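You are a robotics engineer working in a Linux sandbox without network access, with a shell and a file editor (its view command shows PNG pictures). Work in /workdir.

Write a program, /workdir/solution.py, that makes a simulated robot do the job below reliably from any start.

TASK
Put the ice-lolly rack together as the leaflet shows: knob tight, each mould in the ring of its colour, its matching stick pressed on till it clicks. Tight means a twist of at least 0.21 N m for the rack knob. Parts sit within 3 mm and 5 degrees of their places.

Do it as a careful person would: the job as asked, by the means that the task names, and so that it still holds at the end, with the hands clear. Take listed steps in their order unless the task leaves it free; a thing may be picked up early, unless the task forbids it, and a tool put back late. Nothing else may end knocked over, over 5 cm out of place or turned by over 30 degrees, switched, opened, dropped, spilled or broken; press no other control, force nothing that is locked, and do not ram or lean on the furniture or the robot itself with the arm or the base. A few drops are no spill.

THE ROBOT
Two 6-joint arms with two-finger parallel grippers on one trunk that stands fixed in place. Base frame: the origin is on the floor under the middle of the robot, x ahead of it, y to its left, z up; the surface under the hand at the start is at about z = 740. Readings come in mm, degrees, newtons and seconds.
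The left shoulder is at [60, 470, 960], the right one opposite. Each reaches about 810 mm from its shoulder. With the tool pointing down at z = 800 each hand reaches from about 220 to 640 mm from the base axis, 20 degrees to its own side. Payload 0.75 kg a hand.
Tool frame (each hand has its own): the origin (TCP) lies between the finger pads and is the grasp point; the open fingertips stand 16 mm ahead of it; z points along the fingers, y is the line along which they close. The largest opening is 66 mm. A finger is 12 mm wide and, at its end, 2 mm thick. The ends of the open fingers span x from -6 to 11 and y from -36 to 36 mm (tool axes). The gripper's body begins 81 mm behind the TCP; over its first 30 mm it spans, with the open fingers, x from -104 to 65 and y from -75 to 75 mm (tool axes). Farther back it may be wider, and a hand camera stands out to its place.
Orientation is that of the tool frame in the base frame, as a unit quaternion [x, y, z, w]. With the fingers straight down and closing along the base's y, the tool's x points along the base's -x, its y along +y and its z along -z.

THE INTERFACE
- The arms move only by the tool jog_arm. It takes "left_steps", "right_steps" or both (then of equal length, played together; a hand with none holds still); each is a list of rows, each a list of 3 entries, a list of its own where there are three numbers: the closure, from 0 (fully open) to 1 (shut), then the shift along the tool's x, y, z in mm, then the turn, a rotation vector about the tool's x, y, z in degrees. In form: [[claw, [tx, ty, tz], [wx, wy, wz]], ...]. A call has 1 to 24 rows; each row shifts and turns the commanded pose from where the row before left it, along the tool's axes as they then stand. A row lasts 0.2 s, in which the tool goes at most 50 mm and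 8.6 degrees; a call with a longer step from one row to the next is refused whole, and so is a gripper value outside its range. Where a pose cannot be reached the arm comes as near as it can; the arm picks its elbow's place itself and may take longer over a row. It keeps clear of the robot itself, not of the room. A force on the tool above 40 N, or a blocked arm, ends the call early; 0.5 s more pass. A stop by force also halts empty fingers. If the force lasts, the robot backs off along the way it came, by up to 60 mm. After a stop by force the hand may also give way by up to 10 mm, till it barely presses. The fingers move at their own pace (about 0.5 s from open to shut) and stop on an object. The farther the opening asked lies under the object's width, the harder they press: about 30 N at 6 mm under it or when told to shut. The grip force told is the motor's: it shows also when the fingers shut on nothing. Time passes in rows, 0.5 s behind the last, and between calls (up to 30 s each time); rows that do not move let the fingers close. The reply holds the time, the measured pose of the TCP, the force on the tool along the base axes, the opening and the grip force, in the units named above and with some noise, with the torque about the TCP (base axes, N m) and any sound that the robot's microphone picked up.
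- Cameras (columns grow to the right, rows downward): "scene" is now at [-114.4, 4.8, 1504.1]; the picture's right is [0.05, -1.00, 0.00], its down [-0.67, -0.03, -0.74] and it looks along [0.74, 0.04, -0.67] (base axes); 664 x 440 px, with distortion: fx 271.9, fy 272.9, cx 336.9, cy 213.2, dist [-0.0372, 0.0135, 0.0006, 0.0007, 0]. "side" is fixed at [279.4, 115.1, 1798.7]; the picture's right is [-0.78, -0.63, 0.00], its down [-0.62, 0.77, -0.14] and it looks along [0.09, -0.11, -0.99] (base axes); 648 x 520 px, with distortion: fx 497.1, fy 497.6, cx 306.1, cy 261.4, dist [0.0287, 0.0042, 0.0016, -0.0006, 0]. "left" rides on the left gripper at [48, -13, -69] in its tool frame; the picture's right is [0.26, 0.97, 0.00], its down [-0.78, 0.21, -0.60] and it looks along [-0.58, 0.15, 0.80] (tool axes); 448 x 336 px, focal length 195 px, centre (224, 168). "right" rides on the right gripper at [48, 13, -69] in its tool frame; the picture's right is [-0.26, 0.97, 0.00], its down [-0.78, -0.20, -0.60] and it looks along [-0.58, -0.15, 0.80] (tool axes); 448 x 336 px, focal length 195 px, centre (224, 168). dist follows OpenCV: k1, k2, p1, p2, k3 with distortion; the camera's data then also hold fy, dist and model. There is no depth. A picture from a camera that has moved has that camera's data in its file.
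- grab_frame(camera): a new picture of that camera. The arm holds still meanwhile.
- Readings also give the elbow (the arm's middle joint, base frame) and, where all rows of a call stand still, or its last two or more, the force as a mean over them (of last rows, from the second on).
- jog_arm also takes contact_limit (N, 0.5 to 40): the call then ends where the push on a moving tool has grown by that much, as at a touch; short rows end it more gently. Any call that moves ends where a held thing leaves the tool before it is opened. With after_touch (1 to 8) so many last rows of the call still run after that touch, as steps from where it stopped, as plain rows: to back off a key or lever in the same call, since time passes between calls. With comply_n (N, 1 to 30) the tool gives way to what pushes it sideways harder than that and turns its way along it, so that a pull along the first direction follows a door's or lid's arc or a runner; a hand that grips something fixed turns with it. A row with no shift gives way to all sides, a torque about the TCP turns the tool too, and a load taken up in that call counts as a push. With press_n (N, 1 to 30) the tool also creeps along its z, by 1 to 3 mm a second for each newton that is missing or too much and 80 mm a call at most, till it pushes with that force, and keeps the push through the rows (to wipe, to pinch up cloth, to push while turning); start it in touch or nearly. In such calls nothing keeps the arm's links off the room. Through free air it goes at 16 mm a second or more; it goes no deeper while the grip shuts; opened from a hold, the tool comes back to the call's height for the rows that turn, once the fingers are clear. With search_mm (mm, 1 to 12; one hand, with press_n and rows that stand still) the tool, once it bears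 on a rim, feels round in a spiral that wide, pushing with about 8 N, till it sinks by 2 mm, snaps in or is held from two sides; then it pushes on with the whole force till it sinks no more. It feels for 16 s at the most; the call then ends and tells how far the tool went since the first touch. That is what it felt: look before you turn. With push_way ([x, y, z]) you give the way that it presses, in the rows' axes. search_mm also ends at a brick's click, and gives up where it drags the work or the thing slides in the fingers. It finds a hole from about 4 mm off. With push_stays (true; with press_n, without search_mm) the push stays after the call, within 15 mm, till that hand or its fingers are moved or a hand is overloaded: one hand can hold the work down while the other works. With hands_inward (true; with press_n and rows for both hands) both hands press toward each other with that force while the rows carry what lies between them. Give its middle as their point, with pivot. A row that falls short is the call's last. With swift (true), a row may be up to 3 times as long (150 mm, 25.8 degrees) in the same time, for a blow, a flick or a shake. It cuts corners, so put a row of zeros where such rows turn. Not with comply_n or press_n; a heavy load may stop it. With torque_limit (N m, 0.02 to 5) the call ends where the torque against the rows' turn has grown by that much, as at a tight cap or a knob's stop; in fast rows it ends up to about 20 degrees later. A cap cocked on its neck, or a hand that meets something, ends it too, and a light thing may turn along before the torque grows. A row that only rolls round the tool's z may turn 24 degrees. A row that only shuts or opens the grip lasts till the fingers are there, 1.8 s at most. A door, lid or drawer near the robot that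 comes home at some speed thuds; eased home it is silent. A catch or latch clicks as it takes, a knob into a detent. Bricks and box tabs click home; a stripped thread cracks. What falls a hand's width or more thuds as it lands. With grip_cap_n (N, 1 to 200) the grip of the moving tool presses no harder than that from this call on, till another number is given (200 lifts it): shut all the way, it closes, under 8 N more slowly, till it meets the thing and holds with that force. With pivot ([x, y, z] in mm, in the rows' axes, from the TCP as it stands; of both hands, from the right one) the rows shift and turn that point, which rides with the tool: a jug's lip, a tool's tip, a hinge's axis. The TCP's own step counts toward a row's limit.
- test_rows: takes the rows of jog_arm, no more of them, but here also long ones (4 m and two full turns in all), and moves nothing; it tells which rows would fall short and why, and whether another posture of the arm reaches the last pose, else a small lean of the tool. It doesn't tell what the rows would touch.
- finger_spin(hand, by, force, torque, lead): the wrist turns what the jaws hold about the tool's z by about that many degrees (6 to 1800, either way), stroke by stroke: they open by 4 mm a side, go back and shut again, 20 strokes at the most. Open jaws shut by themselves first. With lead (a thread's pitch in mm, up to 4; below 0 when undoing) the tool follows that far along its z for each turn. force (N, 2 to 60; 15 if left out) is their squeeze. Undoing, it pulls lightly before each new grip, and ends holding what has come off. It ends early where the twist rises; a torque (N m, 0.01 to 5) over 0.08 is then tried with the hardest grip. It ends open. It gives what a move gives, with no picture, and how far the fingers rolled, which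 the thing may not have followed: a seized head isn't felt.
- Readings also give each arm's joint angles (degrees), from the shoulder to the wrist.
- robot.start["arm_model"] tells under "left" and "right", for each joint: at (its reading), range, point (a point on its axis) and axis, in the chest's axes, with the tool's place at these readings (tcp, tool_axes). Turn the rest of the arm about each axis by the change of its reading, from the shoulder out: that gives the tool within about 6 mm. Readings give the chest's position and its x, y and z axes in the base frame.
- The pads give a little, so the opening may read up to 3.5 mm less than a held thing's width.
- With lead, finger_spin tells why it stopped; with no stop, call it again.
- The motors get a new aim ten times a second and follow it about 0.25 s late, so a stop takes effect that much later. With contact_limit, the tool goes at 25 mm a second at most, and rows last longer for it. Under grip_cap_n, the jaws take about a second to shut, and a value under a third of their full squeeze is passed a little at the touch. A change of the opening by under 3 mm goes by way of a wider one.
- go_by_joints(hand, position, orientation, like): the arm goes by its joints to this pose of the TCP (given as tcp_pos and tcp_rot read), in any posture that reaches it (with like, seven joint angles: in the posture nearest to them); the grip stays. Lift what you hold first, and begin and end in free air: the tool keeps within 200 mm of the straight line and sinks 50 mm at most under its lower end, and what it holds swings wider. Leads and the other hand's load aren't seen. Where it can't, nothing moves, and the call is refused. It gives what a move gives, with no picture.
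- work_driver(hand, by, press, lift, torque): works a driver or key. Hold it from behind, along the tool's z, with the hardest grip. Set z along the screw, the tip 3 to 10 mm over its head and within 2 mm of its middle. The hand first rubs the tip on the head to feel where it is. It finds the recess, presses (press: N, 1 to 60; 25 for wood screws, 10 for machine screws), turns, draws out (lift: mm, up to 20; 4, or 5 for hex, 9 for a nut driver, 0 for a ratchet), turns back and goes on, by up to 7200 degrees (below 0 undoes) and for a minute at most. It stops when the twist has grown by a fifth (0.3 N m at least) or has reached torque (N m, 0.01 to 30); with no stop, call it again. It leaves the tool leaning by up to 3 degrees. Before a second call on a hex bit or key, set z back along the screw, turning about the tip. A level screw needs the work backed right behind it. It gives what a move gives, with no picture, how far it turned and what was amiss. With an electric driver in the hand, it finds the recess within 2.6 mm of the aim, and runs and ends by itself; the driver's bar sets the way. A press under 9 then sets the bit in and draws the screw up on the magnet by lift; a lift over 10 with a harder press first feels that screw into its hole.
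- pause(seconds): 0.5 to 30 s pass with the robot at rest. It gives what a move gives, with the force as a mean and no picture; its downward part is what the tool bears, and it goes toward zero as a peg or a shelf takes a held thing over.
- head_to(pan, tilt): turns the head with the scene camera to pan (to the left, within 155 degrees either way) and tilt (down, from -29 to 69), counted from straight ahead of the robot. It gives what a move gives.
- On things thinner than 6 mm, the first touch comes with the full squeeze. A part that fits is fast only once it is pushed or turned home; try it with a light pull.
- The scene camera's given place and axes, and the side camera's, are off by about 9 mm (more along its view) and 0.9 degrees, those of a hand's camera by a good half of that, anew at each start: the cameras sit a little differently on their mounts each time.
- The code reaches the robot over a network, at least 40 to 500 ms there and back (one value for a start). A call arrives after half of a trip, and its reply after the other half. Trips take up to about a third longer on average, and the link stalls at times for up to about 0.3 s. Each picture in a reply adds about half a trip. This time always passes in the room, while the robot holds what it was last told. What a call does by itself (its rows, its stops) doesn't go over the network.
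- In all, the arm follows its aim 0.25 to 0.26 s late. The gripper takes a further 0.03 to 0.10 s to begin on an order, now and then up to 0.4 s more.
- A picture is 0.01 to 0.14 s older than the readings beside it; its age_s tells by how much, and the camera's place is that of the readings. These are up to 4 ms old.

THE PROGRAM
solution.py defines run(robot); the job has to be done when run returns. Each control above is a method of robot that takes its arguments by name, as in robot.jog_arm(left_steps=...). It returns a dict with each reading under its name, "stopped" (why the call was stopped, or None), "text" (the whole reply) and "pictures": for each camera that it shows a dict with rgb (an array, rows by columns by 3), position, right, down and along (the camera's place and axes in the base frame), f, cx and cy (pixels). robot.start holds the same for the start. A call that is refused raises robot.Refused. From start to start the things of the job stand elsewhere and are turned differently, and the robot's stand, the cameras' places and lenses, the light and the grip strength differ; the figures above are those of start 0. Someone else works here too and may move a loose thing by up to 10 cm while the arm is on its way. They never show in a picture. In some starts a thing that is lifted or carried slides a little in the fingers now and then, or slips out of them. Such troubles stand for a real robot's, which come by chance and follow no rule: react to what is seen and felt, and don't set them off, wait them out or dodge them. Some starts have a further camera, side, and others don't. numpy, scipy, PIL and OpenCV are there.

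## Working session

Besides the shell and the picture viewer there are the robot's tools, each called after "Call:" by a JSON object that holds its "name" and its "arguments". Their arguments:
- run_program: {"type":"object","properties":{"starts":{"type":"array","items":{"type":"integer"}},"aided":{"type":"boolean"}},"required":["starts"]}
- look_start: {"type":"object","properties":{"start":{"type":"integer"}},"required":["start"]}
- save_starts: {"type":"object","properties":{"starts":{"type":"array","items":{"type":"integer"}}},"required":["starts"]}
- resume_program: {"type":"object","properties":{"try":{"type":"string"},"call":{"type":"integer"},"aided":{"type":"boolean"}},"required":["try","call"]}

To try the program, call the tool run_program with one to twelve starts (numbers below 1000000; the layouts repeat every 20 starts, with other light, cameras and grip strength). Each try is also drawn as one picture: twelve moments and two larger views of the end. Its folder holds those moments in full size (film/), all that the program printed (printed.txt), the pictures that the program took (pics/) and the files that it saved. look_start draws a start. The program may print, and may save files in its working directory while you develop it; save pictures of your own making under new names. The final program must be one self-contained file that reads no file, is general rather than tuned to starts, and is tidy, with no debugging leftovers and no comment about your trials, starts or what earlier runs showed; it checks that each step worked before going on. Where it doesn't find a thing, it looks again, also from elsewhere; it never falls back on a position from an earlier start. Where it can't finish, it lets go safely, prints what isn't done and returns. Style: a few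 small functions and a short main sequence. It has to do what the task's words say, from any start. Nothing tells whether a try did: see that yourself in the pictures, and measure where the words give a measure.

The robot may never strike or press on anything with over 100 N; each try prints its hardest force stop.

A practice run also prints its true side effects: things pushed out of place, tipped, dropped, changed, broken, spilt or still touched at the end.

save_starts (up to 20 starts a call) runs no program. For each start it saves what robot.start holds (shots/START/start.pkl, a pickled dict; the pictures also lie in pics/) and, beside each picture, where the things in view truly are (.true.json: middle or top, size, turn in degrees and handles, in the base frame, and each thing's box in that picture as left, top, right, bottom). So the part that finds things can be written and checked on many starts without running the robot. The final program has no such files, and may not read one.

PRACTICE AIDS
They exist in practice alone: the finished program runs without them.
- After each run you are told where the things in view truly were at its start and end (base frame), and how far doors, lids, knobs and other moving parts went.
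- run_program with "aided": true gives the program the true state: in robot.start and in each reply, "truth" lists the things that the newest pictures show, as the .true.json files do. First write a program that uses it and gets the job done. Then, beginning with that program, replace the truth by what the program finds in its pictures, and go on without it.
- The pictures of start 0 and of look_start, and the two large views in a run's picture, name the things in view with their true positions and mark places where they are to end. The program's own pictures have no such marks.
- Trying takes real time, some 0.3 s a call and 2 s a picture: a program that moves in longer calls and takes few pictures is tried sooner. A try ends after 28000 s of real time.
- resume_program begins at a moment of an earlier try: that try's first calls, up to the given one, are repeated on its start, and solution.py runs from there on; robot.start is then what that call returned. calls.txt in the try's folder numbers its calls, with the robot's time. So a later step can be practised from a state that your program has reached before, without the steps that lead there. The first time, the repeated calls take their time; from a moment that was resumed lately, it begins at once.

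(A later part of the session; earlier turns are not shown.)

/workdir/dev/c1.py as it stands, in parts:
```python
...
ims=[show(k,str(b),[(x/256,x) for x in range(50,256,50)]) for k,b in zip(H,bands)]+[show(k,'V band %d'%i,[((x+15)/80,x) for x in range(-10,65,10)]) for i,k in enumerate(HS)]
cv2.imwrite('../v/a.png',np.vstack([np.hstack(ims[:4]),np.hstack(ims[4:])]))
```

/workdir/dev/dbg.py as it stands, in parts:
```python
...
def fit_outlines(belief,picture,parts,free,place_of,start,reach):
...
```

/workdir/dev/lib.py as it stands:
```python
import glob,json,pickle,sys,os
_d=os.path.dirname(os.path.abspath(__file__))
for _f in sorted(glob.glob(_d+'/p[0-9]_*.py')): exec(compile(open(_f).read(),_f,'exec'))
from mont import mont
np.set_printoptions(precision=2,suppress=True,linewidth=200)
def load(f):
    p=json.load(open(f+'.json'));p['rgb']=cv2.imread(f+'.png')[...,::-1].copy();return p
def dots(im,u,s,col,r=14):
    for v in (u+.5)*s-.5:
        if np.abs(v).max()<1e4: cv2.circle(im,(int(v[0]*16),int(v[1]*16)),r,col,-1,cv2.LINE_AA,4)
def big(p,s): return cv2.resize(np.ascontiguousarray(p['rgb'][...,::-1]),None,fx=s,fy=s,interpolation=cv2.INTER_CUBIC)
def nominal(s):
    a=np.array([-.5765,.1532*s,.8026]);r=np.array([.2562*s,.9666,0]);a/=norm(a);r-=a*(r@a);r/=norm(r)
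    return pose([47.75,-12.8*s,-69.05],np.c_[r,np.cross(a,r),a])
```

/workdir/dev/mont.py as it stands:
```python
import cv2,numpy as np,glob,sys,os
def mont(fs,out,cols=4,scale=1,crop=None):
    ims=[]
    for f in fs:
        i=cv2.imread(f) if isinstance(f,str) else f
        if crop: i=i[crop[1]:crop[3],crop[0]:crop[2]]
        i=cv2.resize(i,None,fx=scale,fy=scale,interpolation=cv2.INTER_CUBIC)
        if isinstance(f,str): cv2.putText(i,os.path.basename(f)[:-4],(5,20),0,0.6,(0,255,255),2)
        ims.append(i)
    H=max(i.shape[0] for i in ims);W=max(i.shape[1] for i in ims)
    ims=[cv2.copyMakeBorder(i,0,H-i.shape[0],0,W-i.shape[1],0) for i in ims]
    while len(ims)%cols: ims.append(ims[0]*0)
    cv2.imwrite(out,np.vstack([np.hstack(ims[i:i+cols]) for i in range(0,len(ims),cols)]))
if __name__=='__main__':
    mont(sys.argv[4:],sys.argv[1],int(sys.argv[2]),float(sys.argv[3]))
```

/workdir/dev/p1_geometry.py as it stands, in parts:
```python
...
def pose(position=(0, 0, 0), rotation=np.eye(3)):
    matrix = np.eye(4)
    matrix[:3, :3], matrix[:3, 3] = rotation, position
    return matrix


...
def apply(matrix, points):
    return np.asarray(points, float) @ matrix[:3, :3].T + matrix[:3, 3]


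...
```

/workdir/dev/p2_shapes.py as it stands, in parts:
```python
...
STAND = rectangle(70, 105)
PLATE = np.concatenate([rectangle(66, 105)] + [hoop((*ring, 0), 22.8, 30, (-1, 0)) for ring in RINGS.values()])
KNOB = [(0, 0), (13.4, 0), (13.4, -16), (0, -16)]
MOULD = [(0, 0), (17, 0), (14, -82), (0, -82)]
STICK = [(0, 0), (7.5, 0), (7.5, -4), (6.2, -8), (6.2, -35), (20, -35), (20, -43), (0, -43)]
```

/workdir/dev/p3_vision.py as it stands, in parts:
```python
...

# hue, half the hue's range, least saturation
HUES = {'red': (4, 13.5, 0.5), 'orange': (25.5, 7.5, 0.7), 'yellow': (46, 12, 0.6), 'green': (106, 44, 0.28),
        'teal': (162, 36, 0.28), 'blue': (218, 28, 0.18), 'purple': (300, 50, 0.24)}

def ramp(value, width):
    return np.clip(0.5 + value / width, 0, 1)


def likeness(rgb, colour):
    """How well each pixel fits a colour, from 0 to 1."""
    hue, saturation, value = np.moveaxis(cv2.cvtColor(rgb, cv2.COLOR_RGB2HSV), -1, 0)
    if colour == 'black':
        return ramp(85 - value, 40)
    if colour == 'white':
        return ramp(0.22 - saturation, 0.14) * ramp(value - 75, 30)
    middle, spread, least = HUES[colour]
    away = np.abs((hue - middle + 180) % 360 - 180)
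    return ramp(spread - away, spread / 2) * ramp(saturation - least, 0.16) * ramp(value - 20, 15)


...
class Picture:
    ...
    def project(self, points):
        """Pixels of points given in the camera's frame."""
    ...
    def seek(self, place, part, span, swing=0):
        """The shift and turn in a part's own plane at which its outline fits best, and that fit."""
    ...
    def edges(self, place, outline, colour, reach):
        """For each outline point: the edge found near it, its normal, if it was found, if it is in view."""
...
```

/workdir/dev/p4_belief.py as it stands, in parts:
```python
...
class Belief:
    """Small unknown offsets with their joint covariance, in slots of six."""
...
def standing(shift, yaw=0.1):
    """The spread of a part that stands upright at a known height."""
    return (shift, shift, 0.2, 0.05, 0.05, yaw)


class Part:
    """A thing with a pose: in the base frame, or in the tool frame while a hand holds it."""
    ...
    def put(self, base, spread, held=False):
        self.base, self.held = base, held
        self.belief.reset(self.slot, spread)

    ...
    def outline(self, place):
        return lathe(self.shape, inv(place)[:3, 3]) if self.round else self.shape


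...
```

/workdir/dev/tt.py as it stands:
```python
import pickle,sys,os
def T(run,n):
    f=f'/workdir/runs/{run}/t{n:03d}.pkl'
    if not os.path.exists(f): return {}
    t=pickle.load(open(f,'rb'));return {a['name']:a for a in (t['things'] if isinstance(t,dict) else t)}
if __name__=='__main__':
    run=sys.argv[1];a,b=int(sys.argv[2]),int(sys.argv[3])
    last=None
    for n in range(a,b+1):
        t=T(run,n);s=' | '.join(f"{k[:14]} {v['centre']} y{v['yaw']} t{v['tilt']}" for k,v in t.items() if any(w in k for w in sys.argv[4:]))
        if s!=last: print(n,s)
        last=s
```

View /workdir/v/a.png

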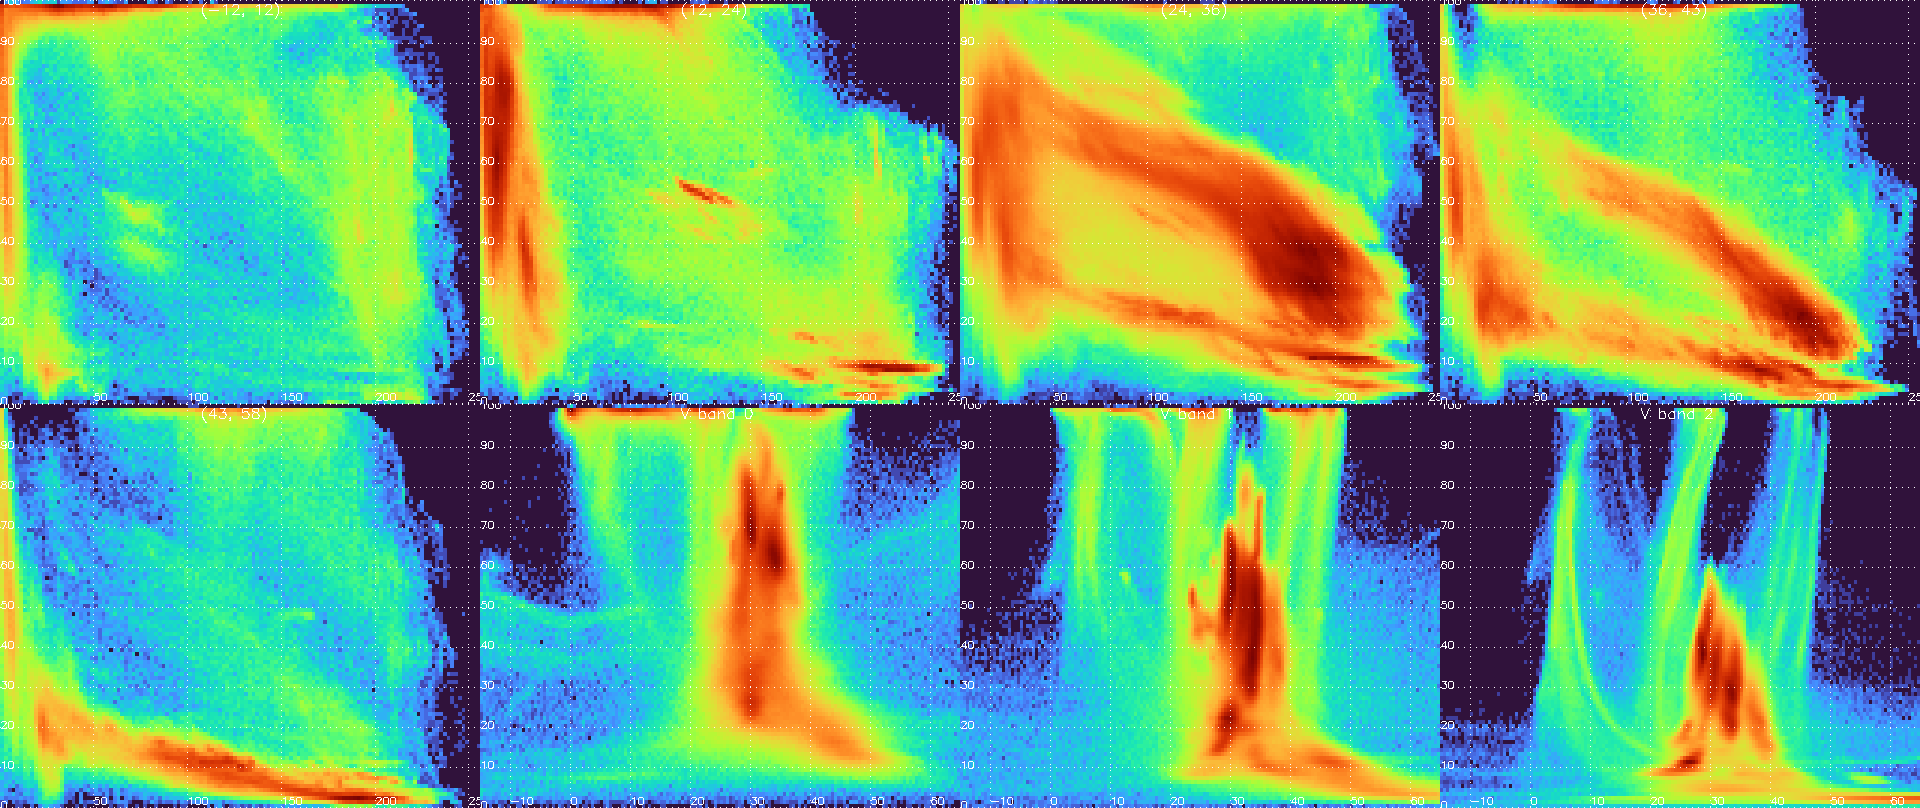

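```bash
cd /workdir/dev; python3 - <<'E'
s=open('p3_vision.py').read()
s=s.replace("""# hue, half the hue's range, least saturation
HUES = {'red': (4, 13.5, 0.5), 'orange': (25.5, 7.5, 0.7), 'yellow': (46, 12, 0.6), 'green': (106, 44, 0.28),
        'teal': (162, 36, 0.28), 'blue': (218, 28, 0.18), 'purple': (300, 50, 0.24)}""","""# hue, half the hue's range, least saturation in the shade (bright faces look paler)
HUES = {'red': (2, 12.5, 0.58), 'orange': (24, 9, 0.88), 'yellow': (48, 11, 0.68), 'green': (106, 44, 0.34),
        'teal': (162, 36, 0.34), 'blue': (218, 28, 0.24), 'purple': (300, 50, 0.3)}""")
s=s.replace("""    return ramp(spread - away, spread / 2) * ramp(saturation - least, 0.16) * ramp(value - 20, 15)""","""    vivid = saturation - least * (1 - (value / 320) ** 2)
    return ramp(spread - away, spread / 2) * ramp(vivid, 0.2) * ramp(value - 20, 15)""")
open('p3_vision.py','w').write(s)
E
cat > c2.py <<'E'
from lib import *
import collections
SH={'mould':MOULD,'stick':STICK,'knob':KNOB,'plate':PLATE,'stand':STAND}
res=collections.defaultdict(list)
for run in sys.argv[1:]:
    for r in pickle.load(open(f'/workdir/runs/{run}/rec.pkl','rb')):
        if r['parts'][0][0]=='fingers': continue
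        d=dict(r['data'],rgb=cv2.imread(f'/workdir/runs/{run}/r{r["n"]:03d}.png')[...,::-1]);pic=Picture(d)
        for (name,col,held,p0,p1),sh in zip(r['parts'],r['shares']):
            if col=='white': continue
            b=Belief(2);part=Part(b,name,col,SH[name.split()[-1]],0);part.put(np.eye(4),(1,1,1,1,1,.1) if held else standing(3))
            x,cov,s=fit_outlines(b,pic,[part],part.slot,lambda x:[p1@part.pose(x)],b.x,8)
            res[name+'*'*held].append((sh,s[0],norm(x[:3])))
for k,v in sorted(res.items()):
    v=np.array(v);print(f'{k:16s} n={len(v):2d} old {np.percentile(v[:,0],[0,50])} new {np.percentile(v[:,1],[0,50])} shift {np.percentile(v[:,2],[50,100])}')
E
python3 c2.py 013_start6 013_start10 012_start6
```

```text
Traceback (most recent call last):
  File "/workdir/dev/c2.py", line 8, in <module>
    d=dict(r['data'],rgb=cv2.imread(f'/workdir/runs/{run}/r{r["n"]:03d}.png')[...,::-1]);pic=Picture(d)
           ~^^^^^^^^
KeyError: 'data'
```

```bash
cd /workdir/dev; python3 c2.py 013_start6 013_start10
```

```text
blue mould       n=10 old [0.38 0.47] new [0.38 0.47] shift [0.04 0.14]
blue mould*      n= 8 old [0.24 0.53] new [0.27 0.47] shift [0.12 0.21]
blue stick       n= 8 old [0.05 0.58] new [0.11 0.59] shift [0.04 4.06]
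blue stick*      n=21 old [0.61 0.72] new [0.62 0.72] shift [0.1  0.24]
green mould      n=10 old [0.46 0.59] new [0.51 0.59] shift [0.09 0.85]
green mould*     n= 8 old [0.3  0.53] new [0.33 0.55] shift [0.17 0.32]
green stick      n= 8 old [0.06 0.6 ] new [0.12 0.61] shift [0.06 3.42]
green stick*     n=15 old [0.61 0.72] new [0.61 0.73] shift [0.08 0.21]
knob             n=10 old [0.55 0.8 ] new [0.55 0.83] shift [0.13 0.39]
knob*            n=13 old [0.   0.44] new [0.17 0.42] shift [0.37 1.97]
orange mould     n= 8 old [0.42 0.72] new [0.54 0.71] shift [0.08 0.9 ]
orange mould*    n=12 old [0.21 0.51] new [0.2 0.5] shift [0.28 0.53]
purple mould     n=10 old [0.29 0.5 ] new [0.27 0.51] shift [0.05 6.31]
purple mould*    n= 8 old [0.31 0.55] new [0.3  0.52] shift [0.17 0.82]
purple stick     n= 8 old [0.14 0.57] new [0.13 0.58] shift [0.03 1.06]
purple stick*    n=12 old [0.59 0.73] new [0.63 0.72] shift [0.1  0.18]
red mould        n= 8 old [0.5  0.58] new [0.37 0.42] shift [0.11 0.34]
red mould*       n= 8 old [0.29 0.55] new [0.33 0.49] shift [0.62 1.17]
yellow mould     n= 8 old [0.48 0.68] new [0.51 0.68] shift [0.1  1.48]
yellow mould*    n= 8 old [0.38 0.52] new [0.4  0.54] shift [0.26 0.67]
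yellow stick     n= 6 old [0.26 0.29] new [0.09 0.23] shift [ 4.47 13.11]
```

```bash
cd /workdir/dev; cat > c3.py <<'E'
from lib import *
SH={'mould':MOULD,'stick':STICK,'knob':KNOB,'plate':PLATE,'stand':STAND}
def tile(run,n,want,seek=False,half=70,sc=3):
    for r in pickle.load(open(f'/workdir/runs/{run}/rec.pkl','rb')):
        if r['n']!=n: continue
        d=dict(r['data'],rgb=cv2.imread(f'/workdir/runs/{run}/r{n:03d}.png')[...,::-1]);pic=Picture(d)
        for (name,col,held,p0,p1),sh in zip(r['parts'],r['shares']):
            if want not in name: continue
            b=Belief(2);part=Part(b,name,col,SH[name.split()[-1]],0);part.put(np.eye(4),(1,1,1,1,1,.1) if held else standing(30 if seek else 3));st=b.x.copy()
            if seek: p1=p0;st[:6],f=pic.seek(p1,part,66)
            x,cov,s=fit_outlines(b,pic,[part],part.slot,lambda x:[p1@part.pose(x)],st,12 if seek else 8)
            p=p1@part.pose(x);ol=part.outline(p);e,nn,g,v=pic.edges(p,ol,col,2);u=pic.project(apply(p,ol[:,0]));g&=np.abs(((e-u)*nn).sum(1))<1
            im=big(d,sc);im=(255*(im/255.)**.7).astype(np.uint8);dots(im,u[g],sc,(0,255,0),16);dots(im,u[~g],sc,(255,0,255),16)
            lk=cv2.resize((likeness(pic.rgb,col)*255).astype(np.uint8),None,fx=sc,fy=sc)[...,None].repeat(3,2)
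            c=((u.min(0)+u.max(0))/2*sc).astype(int)+half*sc;cut=lambda im:cv2.copyMakeBorder(im,*[half*sc]*4,0)[c[1]-half*sc:c[1]+half*sc,c[0]-int(half*.75)*sc:c[0]+int(half*.75)*sc].copy()
            t=np.vstack([cut(im),cv2.resize(cut(lk),None,fx=1,fy=.5)]);cv2.putText(t,f'{n} {s[0]:.2f}',(3,16),0,.6,(255,255,255),2);return t
if __name__=='__main__':
    R='013_start6';Q='013_start10'
    a=[tile(R,337,'red'),tile(R,339,'red'),tile(R,344,'red'),tile(R,351,'red'),tile(R,313,'orange'),tile(R,229,'blue m')]
    b=[tile(R,513,'yellow',1),tile(Q,459,'yellow',1),tile(R,385,'purple m'),tile(R,421,'blue m'),tile(R,89,'knob'),tile(R,110,'knob')]
    cv2.imwrite('../v/a.png',np.vstack([np.hstack(a),np.hstack(b)]))
E
python3 c3.py
```

```text
(no output)
```

View /workdir/v/a.png

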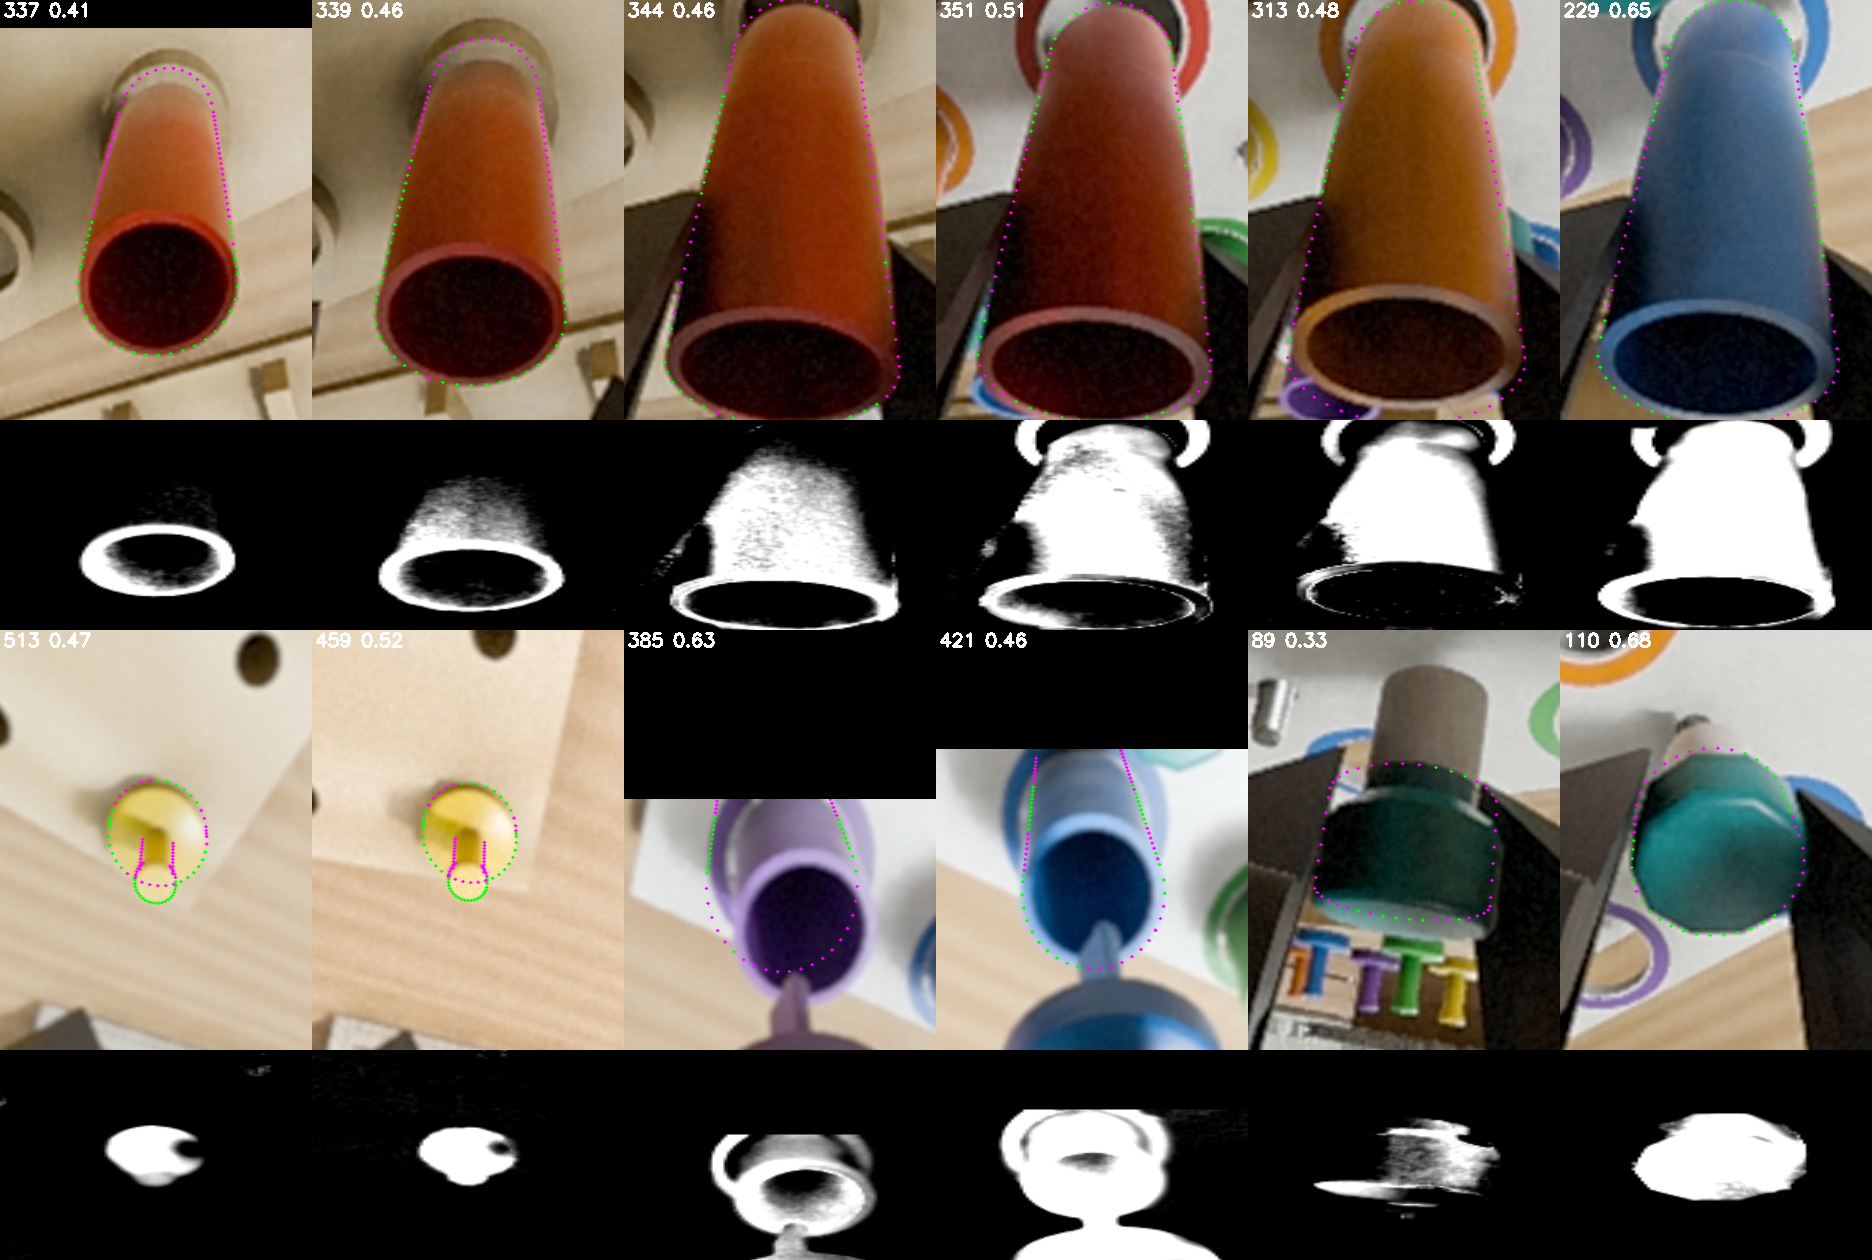

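```bash
cd /workdir/dev; python3 tt.py 013_start6 302 310 "orange lolly mould"; python3 tt.py 013_start6 76 97 "knob"; sed -n 111,139p ../runs/013_start6/log.txt | cut -c1-175; python3 - <<'E'
from c3 import *
R='013_start6'
a=[tile(R,306,'orange'),tile(R,310,'orange'),tile(R,86,'knob'),tile(R,94,'knob'),tile(R,380,'purple'),tile(R,395,'purple')]
cv2.imwrite('../v/a.png',np.hstack(a))
E
```

```text
302 orange lolly m [462.0, 354.0, 789.0] y-175.0 t0
304 orange lolly m [462.0, 354.0, 789.0] y-175.0 t1
305 orange lolly m [464.0, 354.0, 815.0] y-175.0 t1
307 orange lolly m [466.0, 355.0, 893.0] y-175.0 t1
308 orange lolly m [260.0, -29.0, 884.0] y-175.0 t1
309 orange lolly m [260.0, -30.0, 856.0] y-175.0 t1
76 rack knob [667.0, 120.0, 767.0] y178.0 t0
81 rack knob [666.0, 120.0, 767.0] y178.0 t0
82 rack knob [665.0, 121.0, 793.0] y178.0 t1
83 rack knob [658.0, 124.0, 897.0] y178.0 t1
84 rack knob [297.0, 20.0, 891.0] y178.0 t1
85 rack knob [298.0, 20.0, 837.0] y179.0 t1
87 rack knob [298.0, 20.0, 833.0] y179.0 t1
88 rack knob [298.0, 18.0, 829.0] y178.0 t1
90 rack knob [298.0, 19.0, 823.0] y179.0 t2
91 rack knob [298.0, 21.0, 815.0] y178.0 t3
92 rack knob [299.0, 20.0, 816.0] y178.0 t2
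93 rack knob [300.0, 20.0, 817.0] y178.0 t3
95 rack knob [299.0, 20.0, 817.0] y178.0 t3
96 rack knob [300.0, 20.0, 814.0] y178.0 t0
[71] === STEP bring_knob
[72] l move [266.7   8.  930. ] err [-1.6 -1.4  0.5] [-0.  -0.1  0.2] e [-0.13, -2.82, -0.53, 0.18, -0.0, -0.47] F [0.3, 0.2, -7.4] w 51.7 t 96.6
[73] go_by_joints {'hand': 'left'} [] [612.1, 171.2, 949.3] F [-18.1, 8.0, -2.1] T [0.21, 0.27, -0.03] w 51.7 q6 -29.5 t 98.6
[74] fit knob 0.67 d[20.2 -7.3 -0.5] at[673.3 124.6 786. ];
[75] l move [673.3 124.6 849. ] err [ 2.2 -1.4 -0.3] [-0.1 -0.4  0. ] e [-0.07, -1.01, 0.33, 0.22, -0.29, -0.2] F [7.7, -4.3, 3.1] w 51.7 t 101.2
[76] fit knob 0.95 d[ 1.8  0.  -4.7] at[676.1 123.  786. ];
[77] l move [676.1 123.  814. ] err [-0.4 -1.   2.4] [-0.1 -0.4 -0. ] e [0.01, -0.07, -1.25, 0.01, 0.32, 0.11] F [-6.4, 3.5, 3.8] w 51.7 t 103.0
[78] fit knob 0.73 d[-0.3 -0.   1.4] at[675.5 123.2 786. ];
[79] l move [675.5 123.2 793. ] err [-1.  -0.4 -2.6] [ 0.2  0.  -0.1] e [0.02, -0.47, -1.08, 0.16, 0.23, 0.08] F [-22.4, 10.5, 5.4] w 51.7 t 104.8
[80] l move [675.5 123.2 779. ] err [-1.  -1.1 -1.5] [ 0. -0. -0.] e [-0.01, -0.42, -1.17, 0.06, 0.4, 0.08] F [-25.9, 10.3, 5.2] w 51.7 t 106.0
[81] l grip (0,) 23.7 32.8 [675.1 122.  777.1]
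[82] l move [675.1 122.  807.1] err [-1.4  1.  -4.5] [ 0.3  0.4 -0. ] e [0.12, -3.37, -0.17, -0.05, 0.15, 0.19] F [21.9, -9.4, -8.6] w 23.7 t 109.0
[83] l move [666.2 126.4 905. ] err [ 0.2 -0.   1.6] [ 0.1 -0.2  0.1] e [0.07, -2.94, -1.12, -0.01, 0.32, 0.14] F [4.3, -0.6, -6.8] w 23.7 t 111.4
[84] l move [306.7  19.6 904.2] err [-1.7  0.1 -3.7] [0.4 0.1 0.1] e [0.02, -2.44, 0.01, 0.52, 0.08, -0.72] F [7.3, -12.6, -5.5] w 23.7 t 116.2
[85] l move [306.7  19.6 846.2] err [-0.6 -0.1 -0.1] [ 0.2 -0.   0.1] e [-0.19, -0.45, 0.16, -0.22, -0.15, 0.11] F [0.3, -3.0, 3.8] w 23.7 t 118.0
[86] fit knob* 0.17 d[-0.4 -0.6  1.3] at[-6.2  0.4 -8. ][-36.7   0.6 -44. ]; plate 0.90 d[-1.1 -0.4  2.6] at[305.9 -24.4 795.1][ 0.  -0.  -1.7];
[86] fit plate 0.90 d[-1.1 -0.4  2.6] at[305.9 -24.5 795.1][ 0.  -0.  -1.7];
[86] fit knob* 0.00 d[-0.9 -0.   0.8] at[-5.3  0.3 -8.2][-35.2   2.9 -45.1];
[87] l move [306.8  19.3 839.2] err [-0.   0.6  1.3] [ 0.2 -0.1  0.3] e [-0.06, -0.21, 0.1, -0.74, -0.43, 0.49] F [-1.0, -0.5, 2.4] w 23.7 t 119.6
[88] l move [306.8  19.3 833.2] err [ 0.  -1.4  2.9] [-0.3 -0.3 -0. ] e [-0.09, -0.1, -0.34, 0.42, -0.31, -0.53] F [-1.5, 2.1, 4.4] w 23.7 t 120.6
[89] fit knob* 0.35 d[-1.  -0.2 -0.6] at[-4.4  0.1 -7.1][-35.1   1.8 -45.3]; plate 0.89 d[ 0.1  0.1 -0.1] at[305.9 -24.5 795.1][ 0.  -0.  -1.7];
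[90] l move [307.8  19.9 827.8] err [-0.9 -1.9  2.1] [-0.5  0.1  0.3] e [-0.06, -0.09, -0.92, 1.08, 0.11, -1.58] F [-3.8, 11.2, 4.2] w 23.7 t 122.2
[91] l move [307.8  19.9 822.8] err [-1.7  0.4 -0.9] [ 0.2 -0.  -0.1] e [-0.3, -0.19, -0.06, 0.54, -0.38, -0.7] F [-1.3, -0.5, 3.5] w 23.7 t 123.4
[92] l move [307.8  19.9 822.8] err [-0.4 -1.1  0.7] [-0.3  0.2 -0. ] e [-0.03, -1.19, -0.9, -0.08, 0.11, 0.04] F [-2.0, 5.8, 0.2] w 23.7 t 124.4
[93] l move [307.8  19.9 822.8] err [ 0.6 -1.2  1.3] [-0.3 -0.2 -0.1] e [0.04, -1.2, -0.31, 0.91, 0.23, -0.94] F [1.0, 0.9, -0.7] w 23.7 t 125.2
[94] fit knob* 0.41 d[-0.4  0.1 -0.1] at[-4.1 -0.1 -7.2][-34.6   1.8 -45.6]; plate 0.96 d[-0.  -0.1  0.1] at[305.9 -24.5 795.1][ 0.  -0.  -1.7];
[95] bear 0 [308.   18.7 824. ] F [-0.4, 0.6, -2.1]
[96] l grip (52.0,) 51.5 0.0 [308.   18.5 824. ]
[97] l move [308.   18.5 869. ] err [-0.5 -0.6 -0.9] [-0.1  0.   0.2] e [-0.09, -2.43, -0.97, 1.2, 0.22, -1.35] F [0.4, 1.2, -8.6] w 51.5 t 129.0
```

View /workdir/v/a.png

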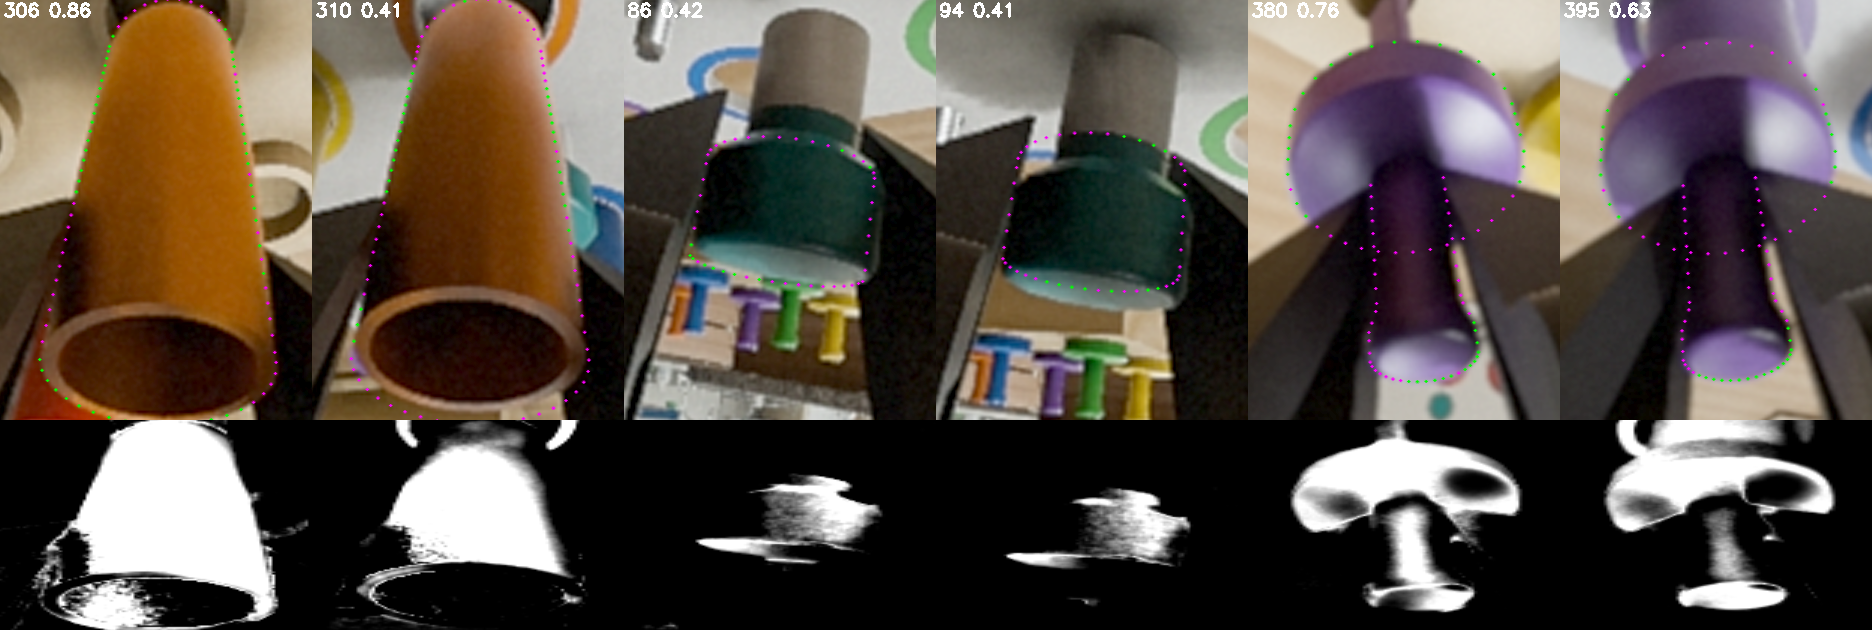

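```bash
cd /workdir/dev; python3 - <<'E'
from tt import T
import cv2,numpy as np
for k,v in T('013_start6',14).items():
    if 'mould' not in k or 'board' in k or 'red' in k: print(k,v['centre'],v['size'],v['foot_top_z'])
for n in (72,74,75,76): print(n,[v for k,v in T('013_start0',n).items() if 'knob' in k])
R='/workdir/runs/013_start6/'
def crop(f,x0,y0,x1,y1,s,flip=True):
    im=cv2.imread(R+f)[y0:y1,x0:x1];im=cv2.resize(im,(600,480),interpolation=cv2.INTER_CUBIC);im=(255*(im/255.)**.7).astype(np.uint8);return im[::-1,::-1] if flip else im
a=[crop('r328.png',165,215,265,295,6),crop('r332.png',150,190,275,290,5),crop('r380.png',160,20,310,140,4)]
b=[crop('r383.png',130,0,330,160,3),crop('r385.png',130,0,330,160,3),crop('r387.png',130,0,330,160,3)]
cv2.imwrite('../v/a.png',np.vstack([np.hstack(a),np.hstack(b)]))
E
python3 tt.py 013_start6 420 466 "blue lolly"
```

```text
lolly stand [527.0, 22.0, 774.0] [210.0, 140.0, 68.0] [740.0, 808.0]
lolly rack plate [671.0, 265.0, 770.0] [210.0, 132.0, 5.0] [768.0, 773.0]
red lolly mould [537.0, 290.0, 789.0] [34.0, 34.0, 82.0] [748.0, 830.0]
rack knob [667.0, 120.0, 767.0] [28.0, 28.0, 38.0] [748.0, 786.0]
red lolly stick [498.0, -283.0, 807.0] [40.0, 40.0, 89.0] [763.0, 852.0]
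orange lolly stick [567.0, -294.0, 807.0] [40.0, 40.0, 89.0] [763.0, 852.0]
yellow lolly stick [588.0, -155.0, 807.0] [40.0, 40.0, 89.0] [763.0, 852.0]
green lolly stick [519.0, -145.0, 807.0] [40.0, 40.0, 89.0] [763.0, 852.0]
blue lolly stick [508.0, -214.0, 807.0] [40.0, 40.0, 89.0] [763.0, 852.0]
purple lolly stick [578.0, -225.0, 807.0] [40.0, 40.0, 89.0] [763.0, 852.0]
mould board [502.0, 287.0, 750.0] [210.0, 145.0, 20.0] [740.0, 760.0]
72 [{'name': 'rack knob', 'centre': [627.0, 85.0, 767.0], 'size': [28.0, 28.0, 38.0], 'yaw': 180.0, 'tilt': 0, 'foot_top_z': [748.0, 786.0]}]
74 [{'name': 'rack knob', 'centre': [618.0, 151.0, 767.0], 'size': [28.0, 28.0, 38.0], 'yaw': 177.0, 'tilt': 0, 'foot_top_z': [748.0, 786.0]}]
75 [{'name': 'rack knob', 'centre': [618.0, 151.0, 767.0], 'size': [28.0, 28.0, 38.0], 'yaw': 177.0, 'tilt': 0, 'foot_top_z': [748.0, 786.0]}]
76 []
420 blue lolly mou [343.0, -28.0, 793.0] y-175.0 t0 | blue lolly sti [343.0, -28.0, 899.0] y171.0 t0
422 blue lolly mou [343.0, -28.0, 793.0] y-175.0 t0 | blue lolly sti [344.0, -27.0, 865.0] y171.0 t1
423 blue lolly mou [343.0, -28.0, 793.0] y-175.0 t0 | blue lolly sti [344.0, -28.0, 865.0] y171.0 t1
424 blue lolly mou [343.0, -28.0, 793.0] y-175.0 t0 | blue lolly sti [343.0, -28.0, 858.0] y171.0 t0
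425 blue lolly mou [343.0, -27.0, 793.0] y-175.0 t1 | blue lolly sti [343.0, -27.0, 854.0] y171.0 t0
427 blue lolly mou [343.0, -28.0, 793.0] y-175.0 t0 | blue lolly sti [343.0, -28.0, 847.0] y171.0 t1
428 blue lolly mou [343.0, -27.0, 793.0] y-175.0 t1 | blue lolly sti [343.0, -27.0, 845.0] y171.0 t1
430 blue lolly mou [342.0, -28.0, 812.0] y-176.0 t0 | blue lolly sti [343.0, -28.0, 864.0] y171.0 t0
431 blue lolly mou [342.0, -28.0, 812.0] y-176.0 t1 | blue lolly sti [343.0, -28.0, 864.0] y171.0 t0
432 blue lolly mou [341.0, -28.0, 806.0] y-175.0 t0 | blue lolly sti [342.0, -27.0, 858.0] y171.0 t0
433 blue lolly mou [344.0, -28.0, 802.0] y-176.0 t12 | blue lolly sti [346.0, -28.0, 854.0] y171.0 t1
434 blue lolly mou [344.0, -28.0, 802.0] y-177.0 t13 | blue lolly sti [346.0, -28.0, 853.0] y171.0 t1
435 blue lolly mou [343.0, -28.0, 794.0] y172.0 t7 | blue lolly sti [344.0, -28.0, 846.0] y171.0 t1
436 blue lolly mou [343.0, -27.0, 794.0] y172.0 t7 | blue lolly sti [344.0, -27.0, 845.0] y171.0 t1
438 blue lolly mou [342.0, -28.0, 814.0] y166.0 t2 | blue lolly sti [342.0, -28.0, 865.0] y171.0 t0
440 blue lolly mou [341.0, -29.0, 806.0] y166.0 t2 | blue lolly sti [342.0, -29.0, 857.0] y172.0 t1
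441 blue lolly mou [342.0, -28.0, 805.0] y166.0 t4 | blue lolly sti [343.0, -28.0, 855.0] y172.0 t0
442 blue lolly mou [342.0, -28.0, 804.0] y166.0 t6 | blue lolly sti [343.0, -28.0, 854.0] y172.0 t0
443 blue lolly mou [343.0, -29.0, 796.0] y166.0 t11 | blue lolly sti [345.0, -29.0, 845.0] y172.0 t0
444 blue lolly mou [343.0, -28.0, 794.0] y166.0 t11 | blue lolly sti [344.0, -28.0, 844.0] y172.0 t1
445 blue lolly mou [343.0, -28.0, 794.0] y165.0 t10 | blue lolly sti [344.0, -28.0, 844.0] y172.0 t1
446 blue lolly mou [343.0, -28.0, 794.0] y165.0 t10 | blue lolly sti [344.0, -28.0, 843.0] y172.0 t1
448 blue lolly mou [343.0, -29.0, 815.0] y165.0 t6 | blue lolly sti [343.0, -29.0, 863.0] y172.0 t1
450 blue lolly mou [342.0, -28.0, 808.0] y165.0 t4 | blue lolly sti [342.0, -29.0, 856.0] y172.0 t1
451 blue lolly mou [342.0, -28.0, 805.0] y165.0 t5 | blue lolly sti [342.0, -28.0, 853.0] y172.0 t0
452 blue lolly mou [343.0, -28.0, 805.0] y165.0 t5 | blue lolly sti [343.0, -28.0, 853.0] y172.0 t1
453 blue lolly mou [342.0, -29.0, 797.0] y166.0 t4 | blue lolly sti [342.0, -29.0, 846.0] y172.0 t0
454 blue lolly mou [342.0, -28.0, 793.0] y166.0 t3 | blue lolly sti [342.0, -28.0, 842.0] y172.0 t1
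455 blue lolly mou [343.0, -28.0, 793.0] y165.0 t2 | blue lolly sti [343.0, -28.0, 842.0] y172.0 t1
456 blue lolly mou [343.0, -28.0, 793.0] y165.0 t2 | blue lolly sti [342.0, -27.0, 842.0] y172.0 t1
458 blue lolly mou [343.0, -26.0, 793.0] y166.0 t1 | blue lolly sti [344.0, -26.0, 832.0] y174.0 t1
459 blue lolly mou [344.0, -27.0, 793.0] y167.0 t2 | blue lolly sti [345.0, -25.0, 827.0] y175.0 t3
460 blue lolly mou [344.0, -26.0, 793.0] y168.0 t2 | blue lolly sti [345.0, -25.0, 827.0] y175.0 t3
461 blue lolly mou [344.0, -26.0, 793.0] y168.0 t3 | blue lolly sti [346.0, -24.0, 827.0] y176.0 t4
462 blue lolly mou [344.0, -26.0, 794.0] y167.0 t4 | blue lolly sti [346.0, -24.0, 827.0] y176.0 t5
463 blue lolly mou [343.0, -27.0, 795.0] y167.0 t13 | blue lolly sti [349.0, -22.0, 827.0] y176.0 t14
464 blue lolly mou [343.0, -28.0, 795.0] y163.0 t11 | blue lolly sti [349.0, -25.0, 827.0] y172.0 t11
```

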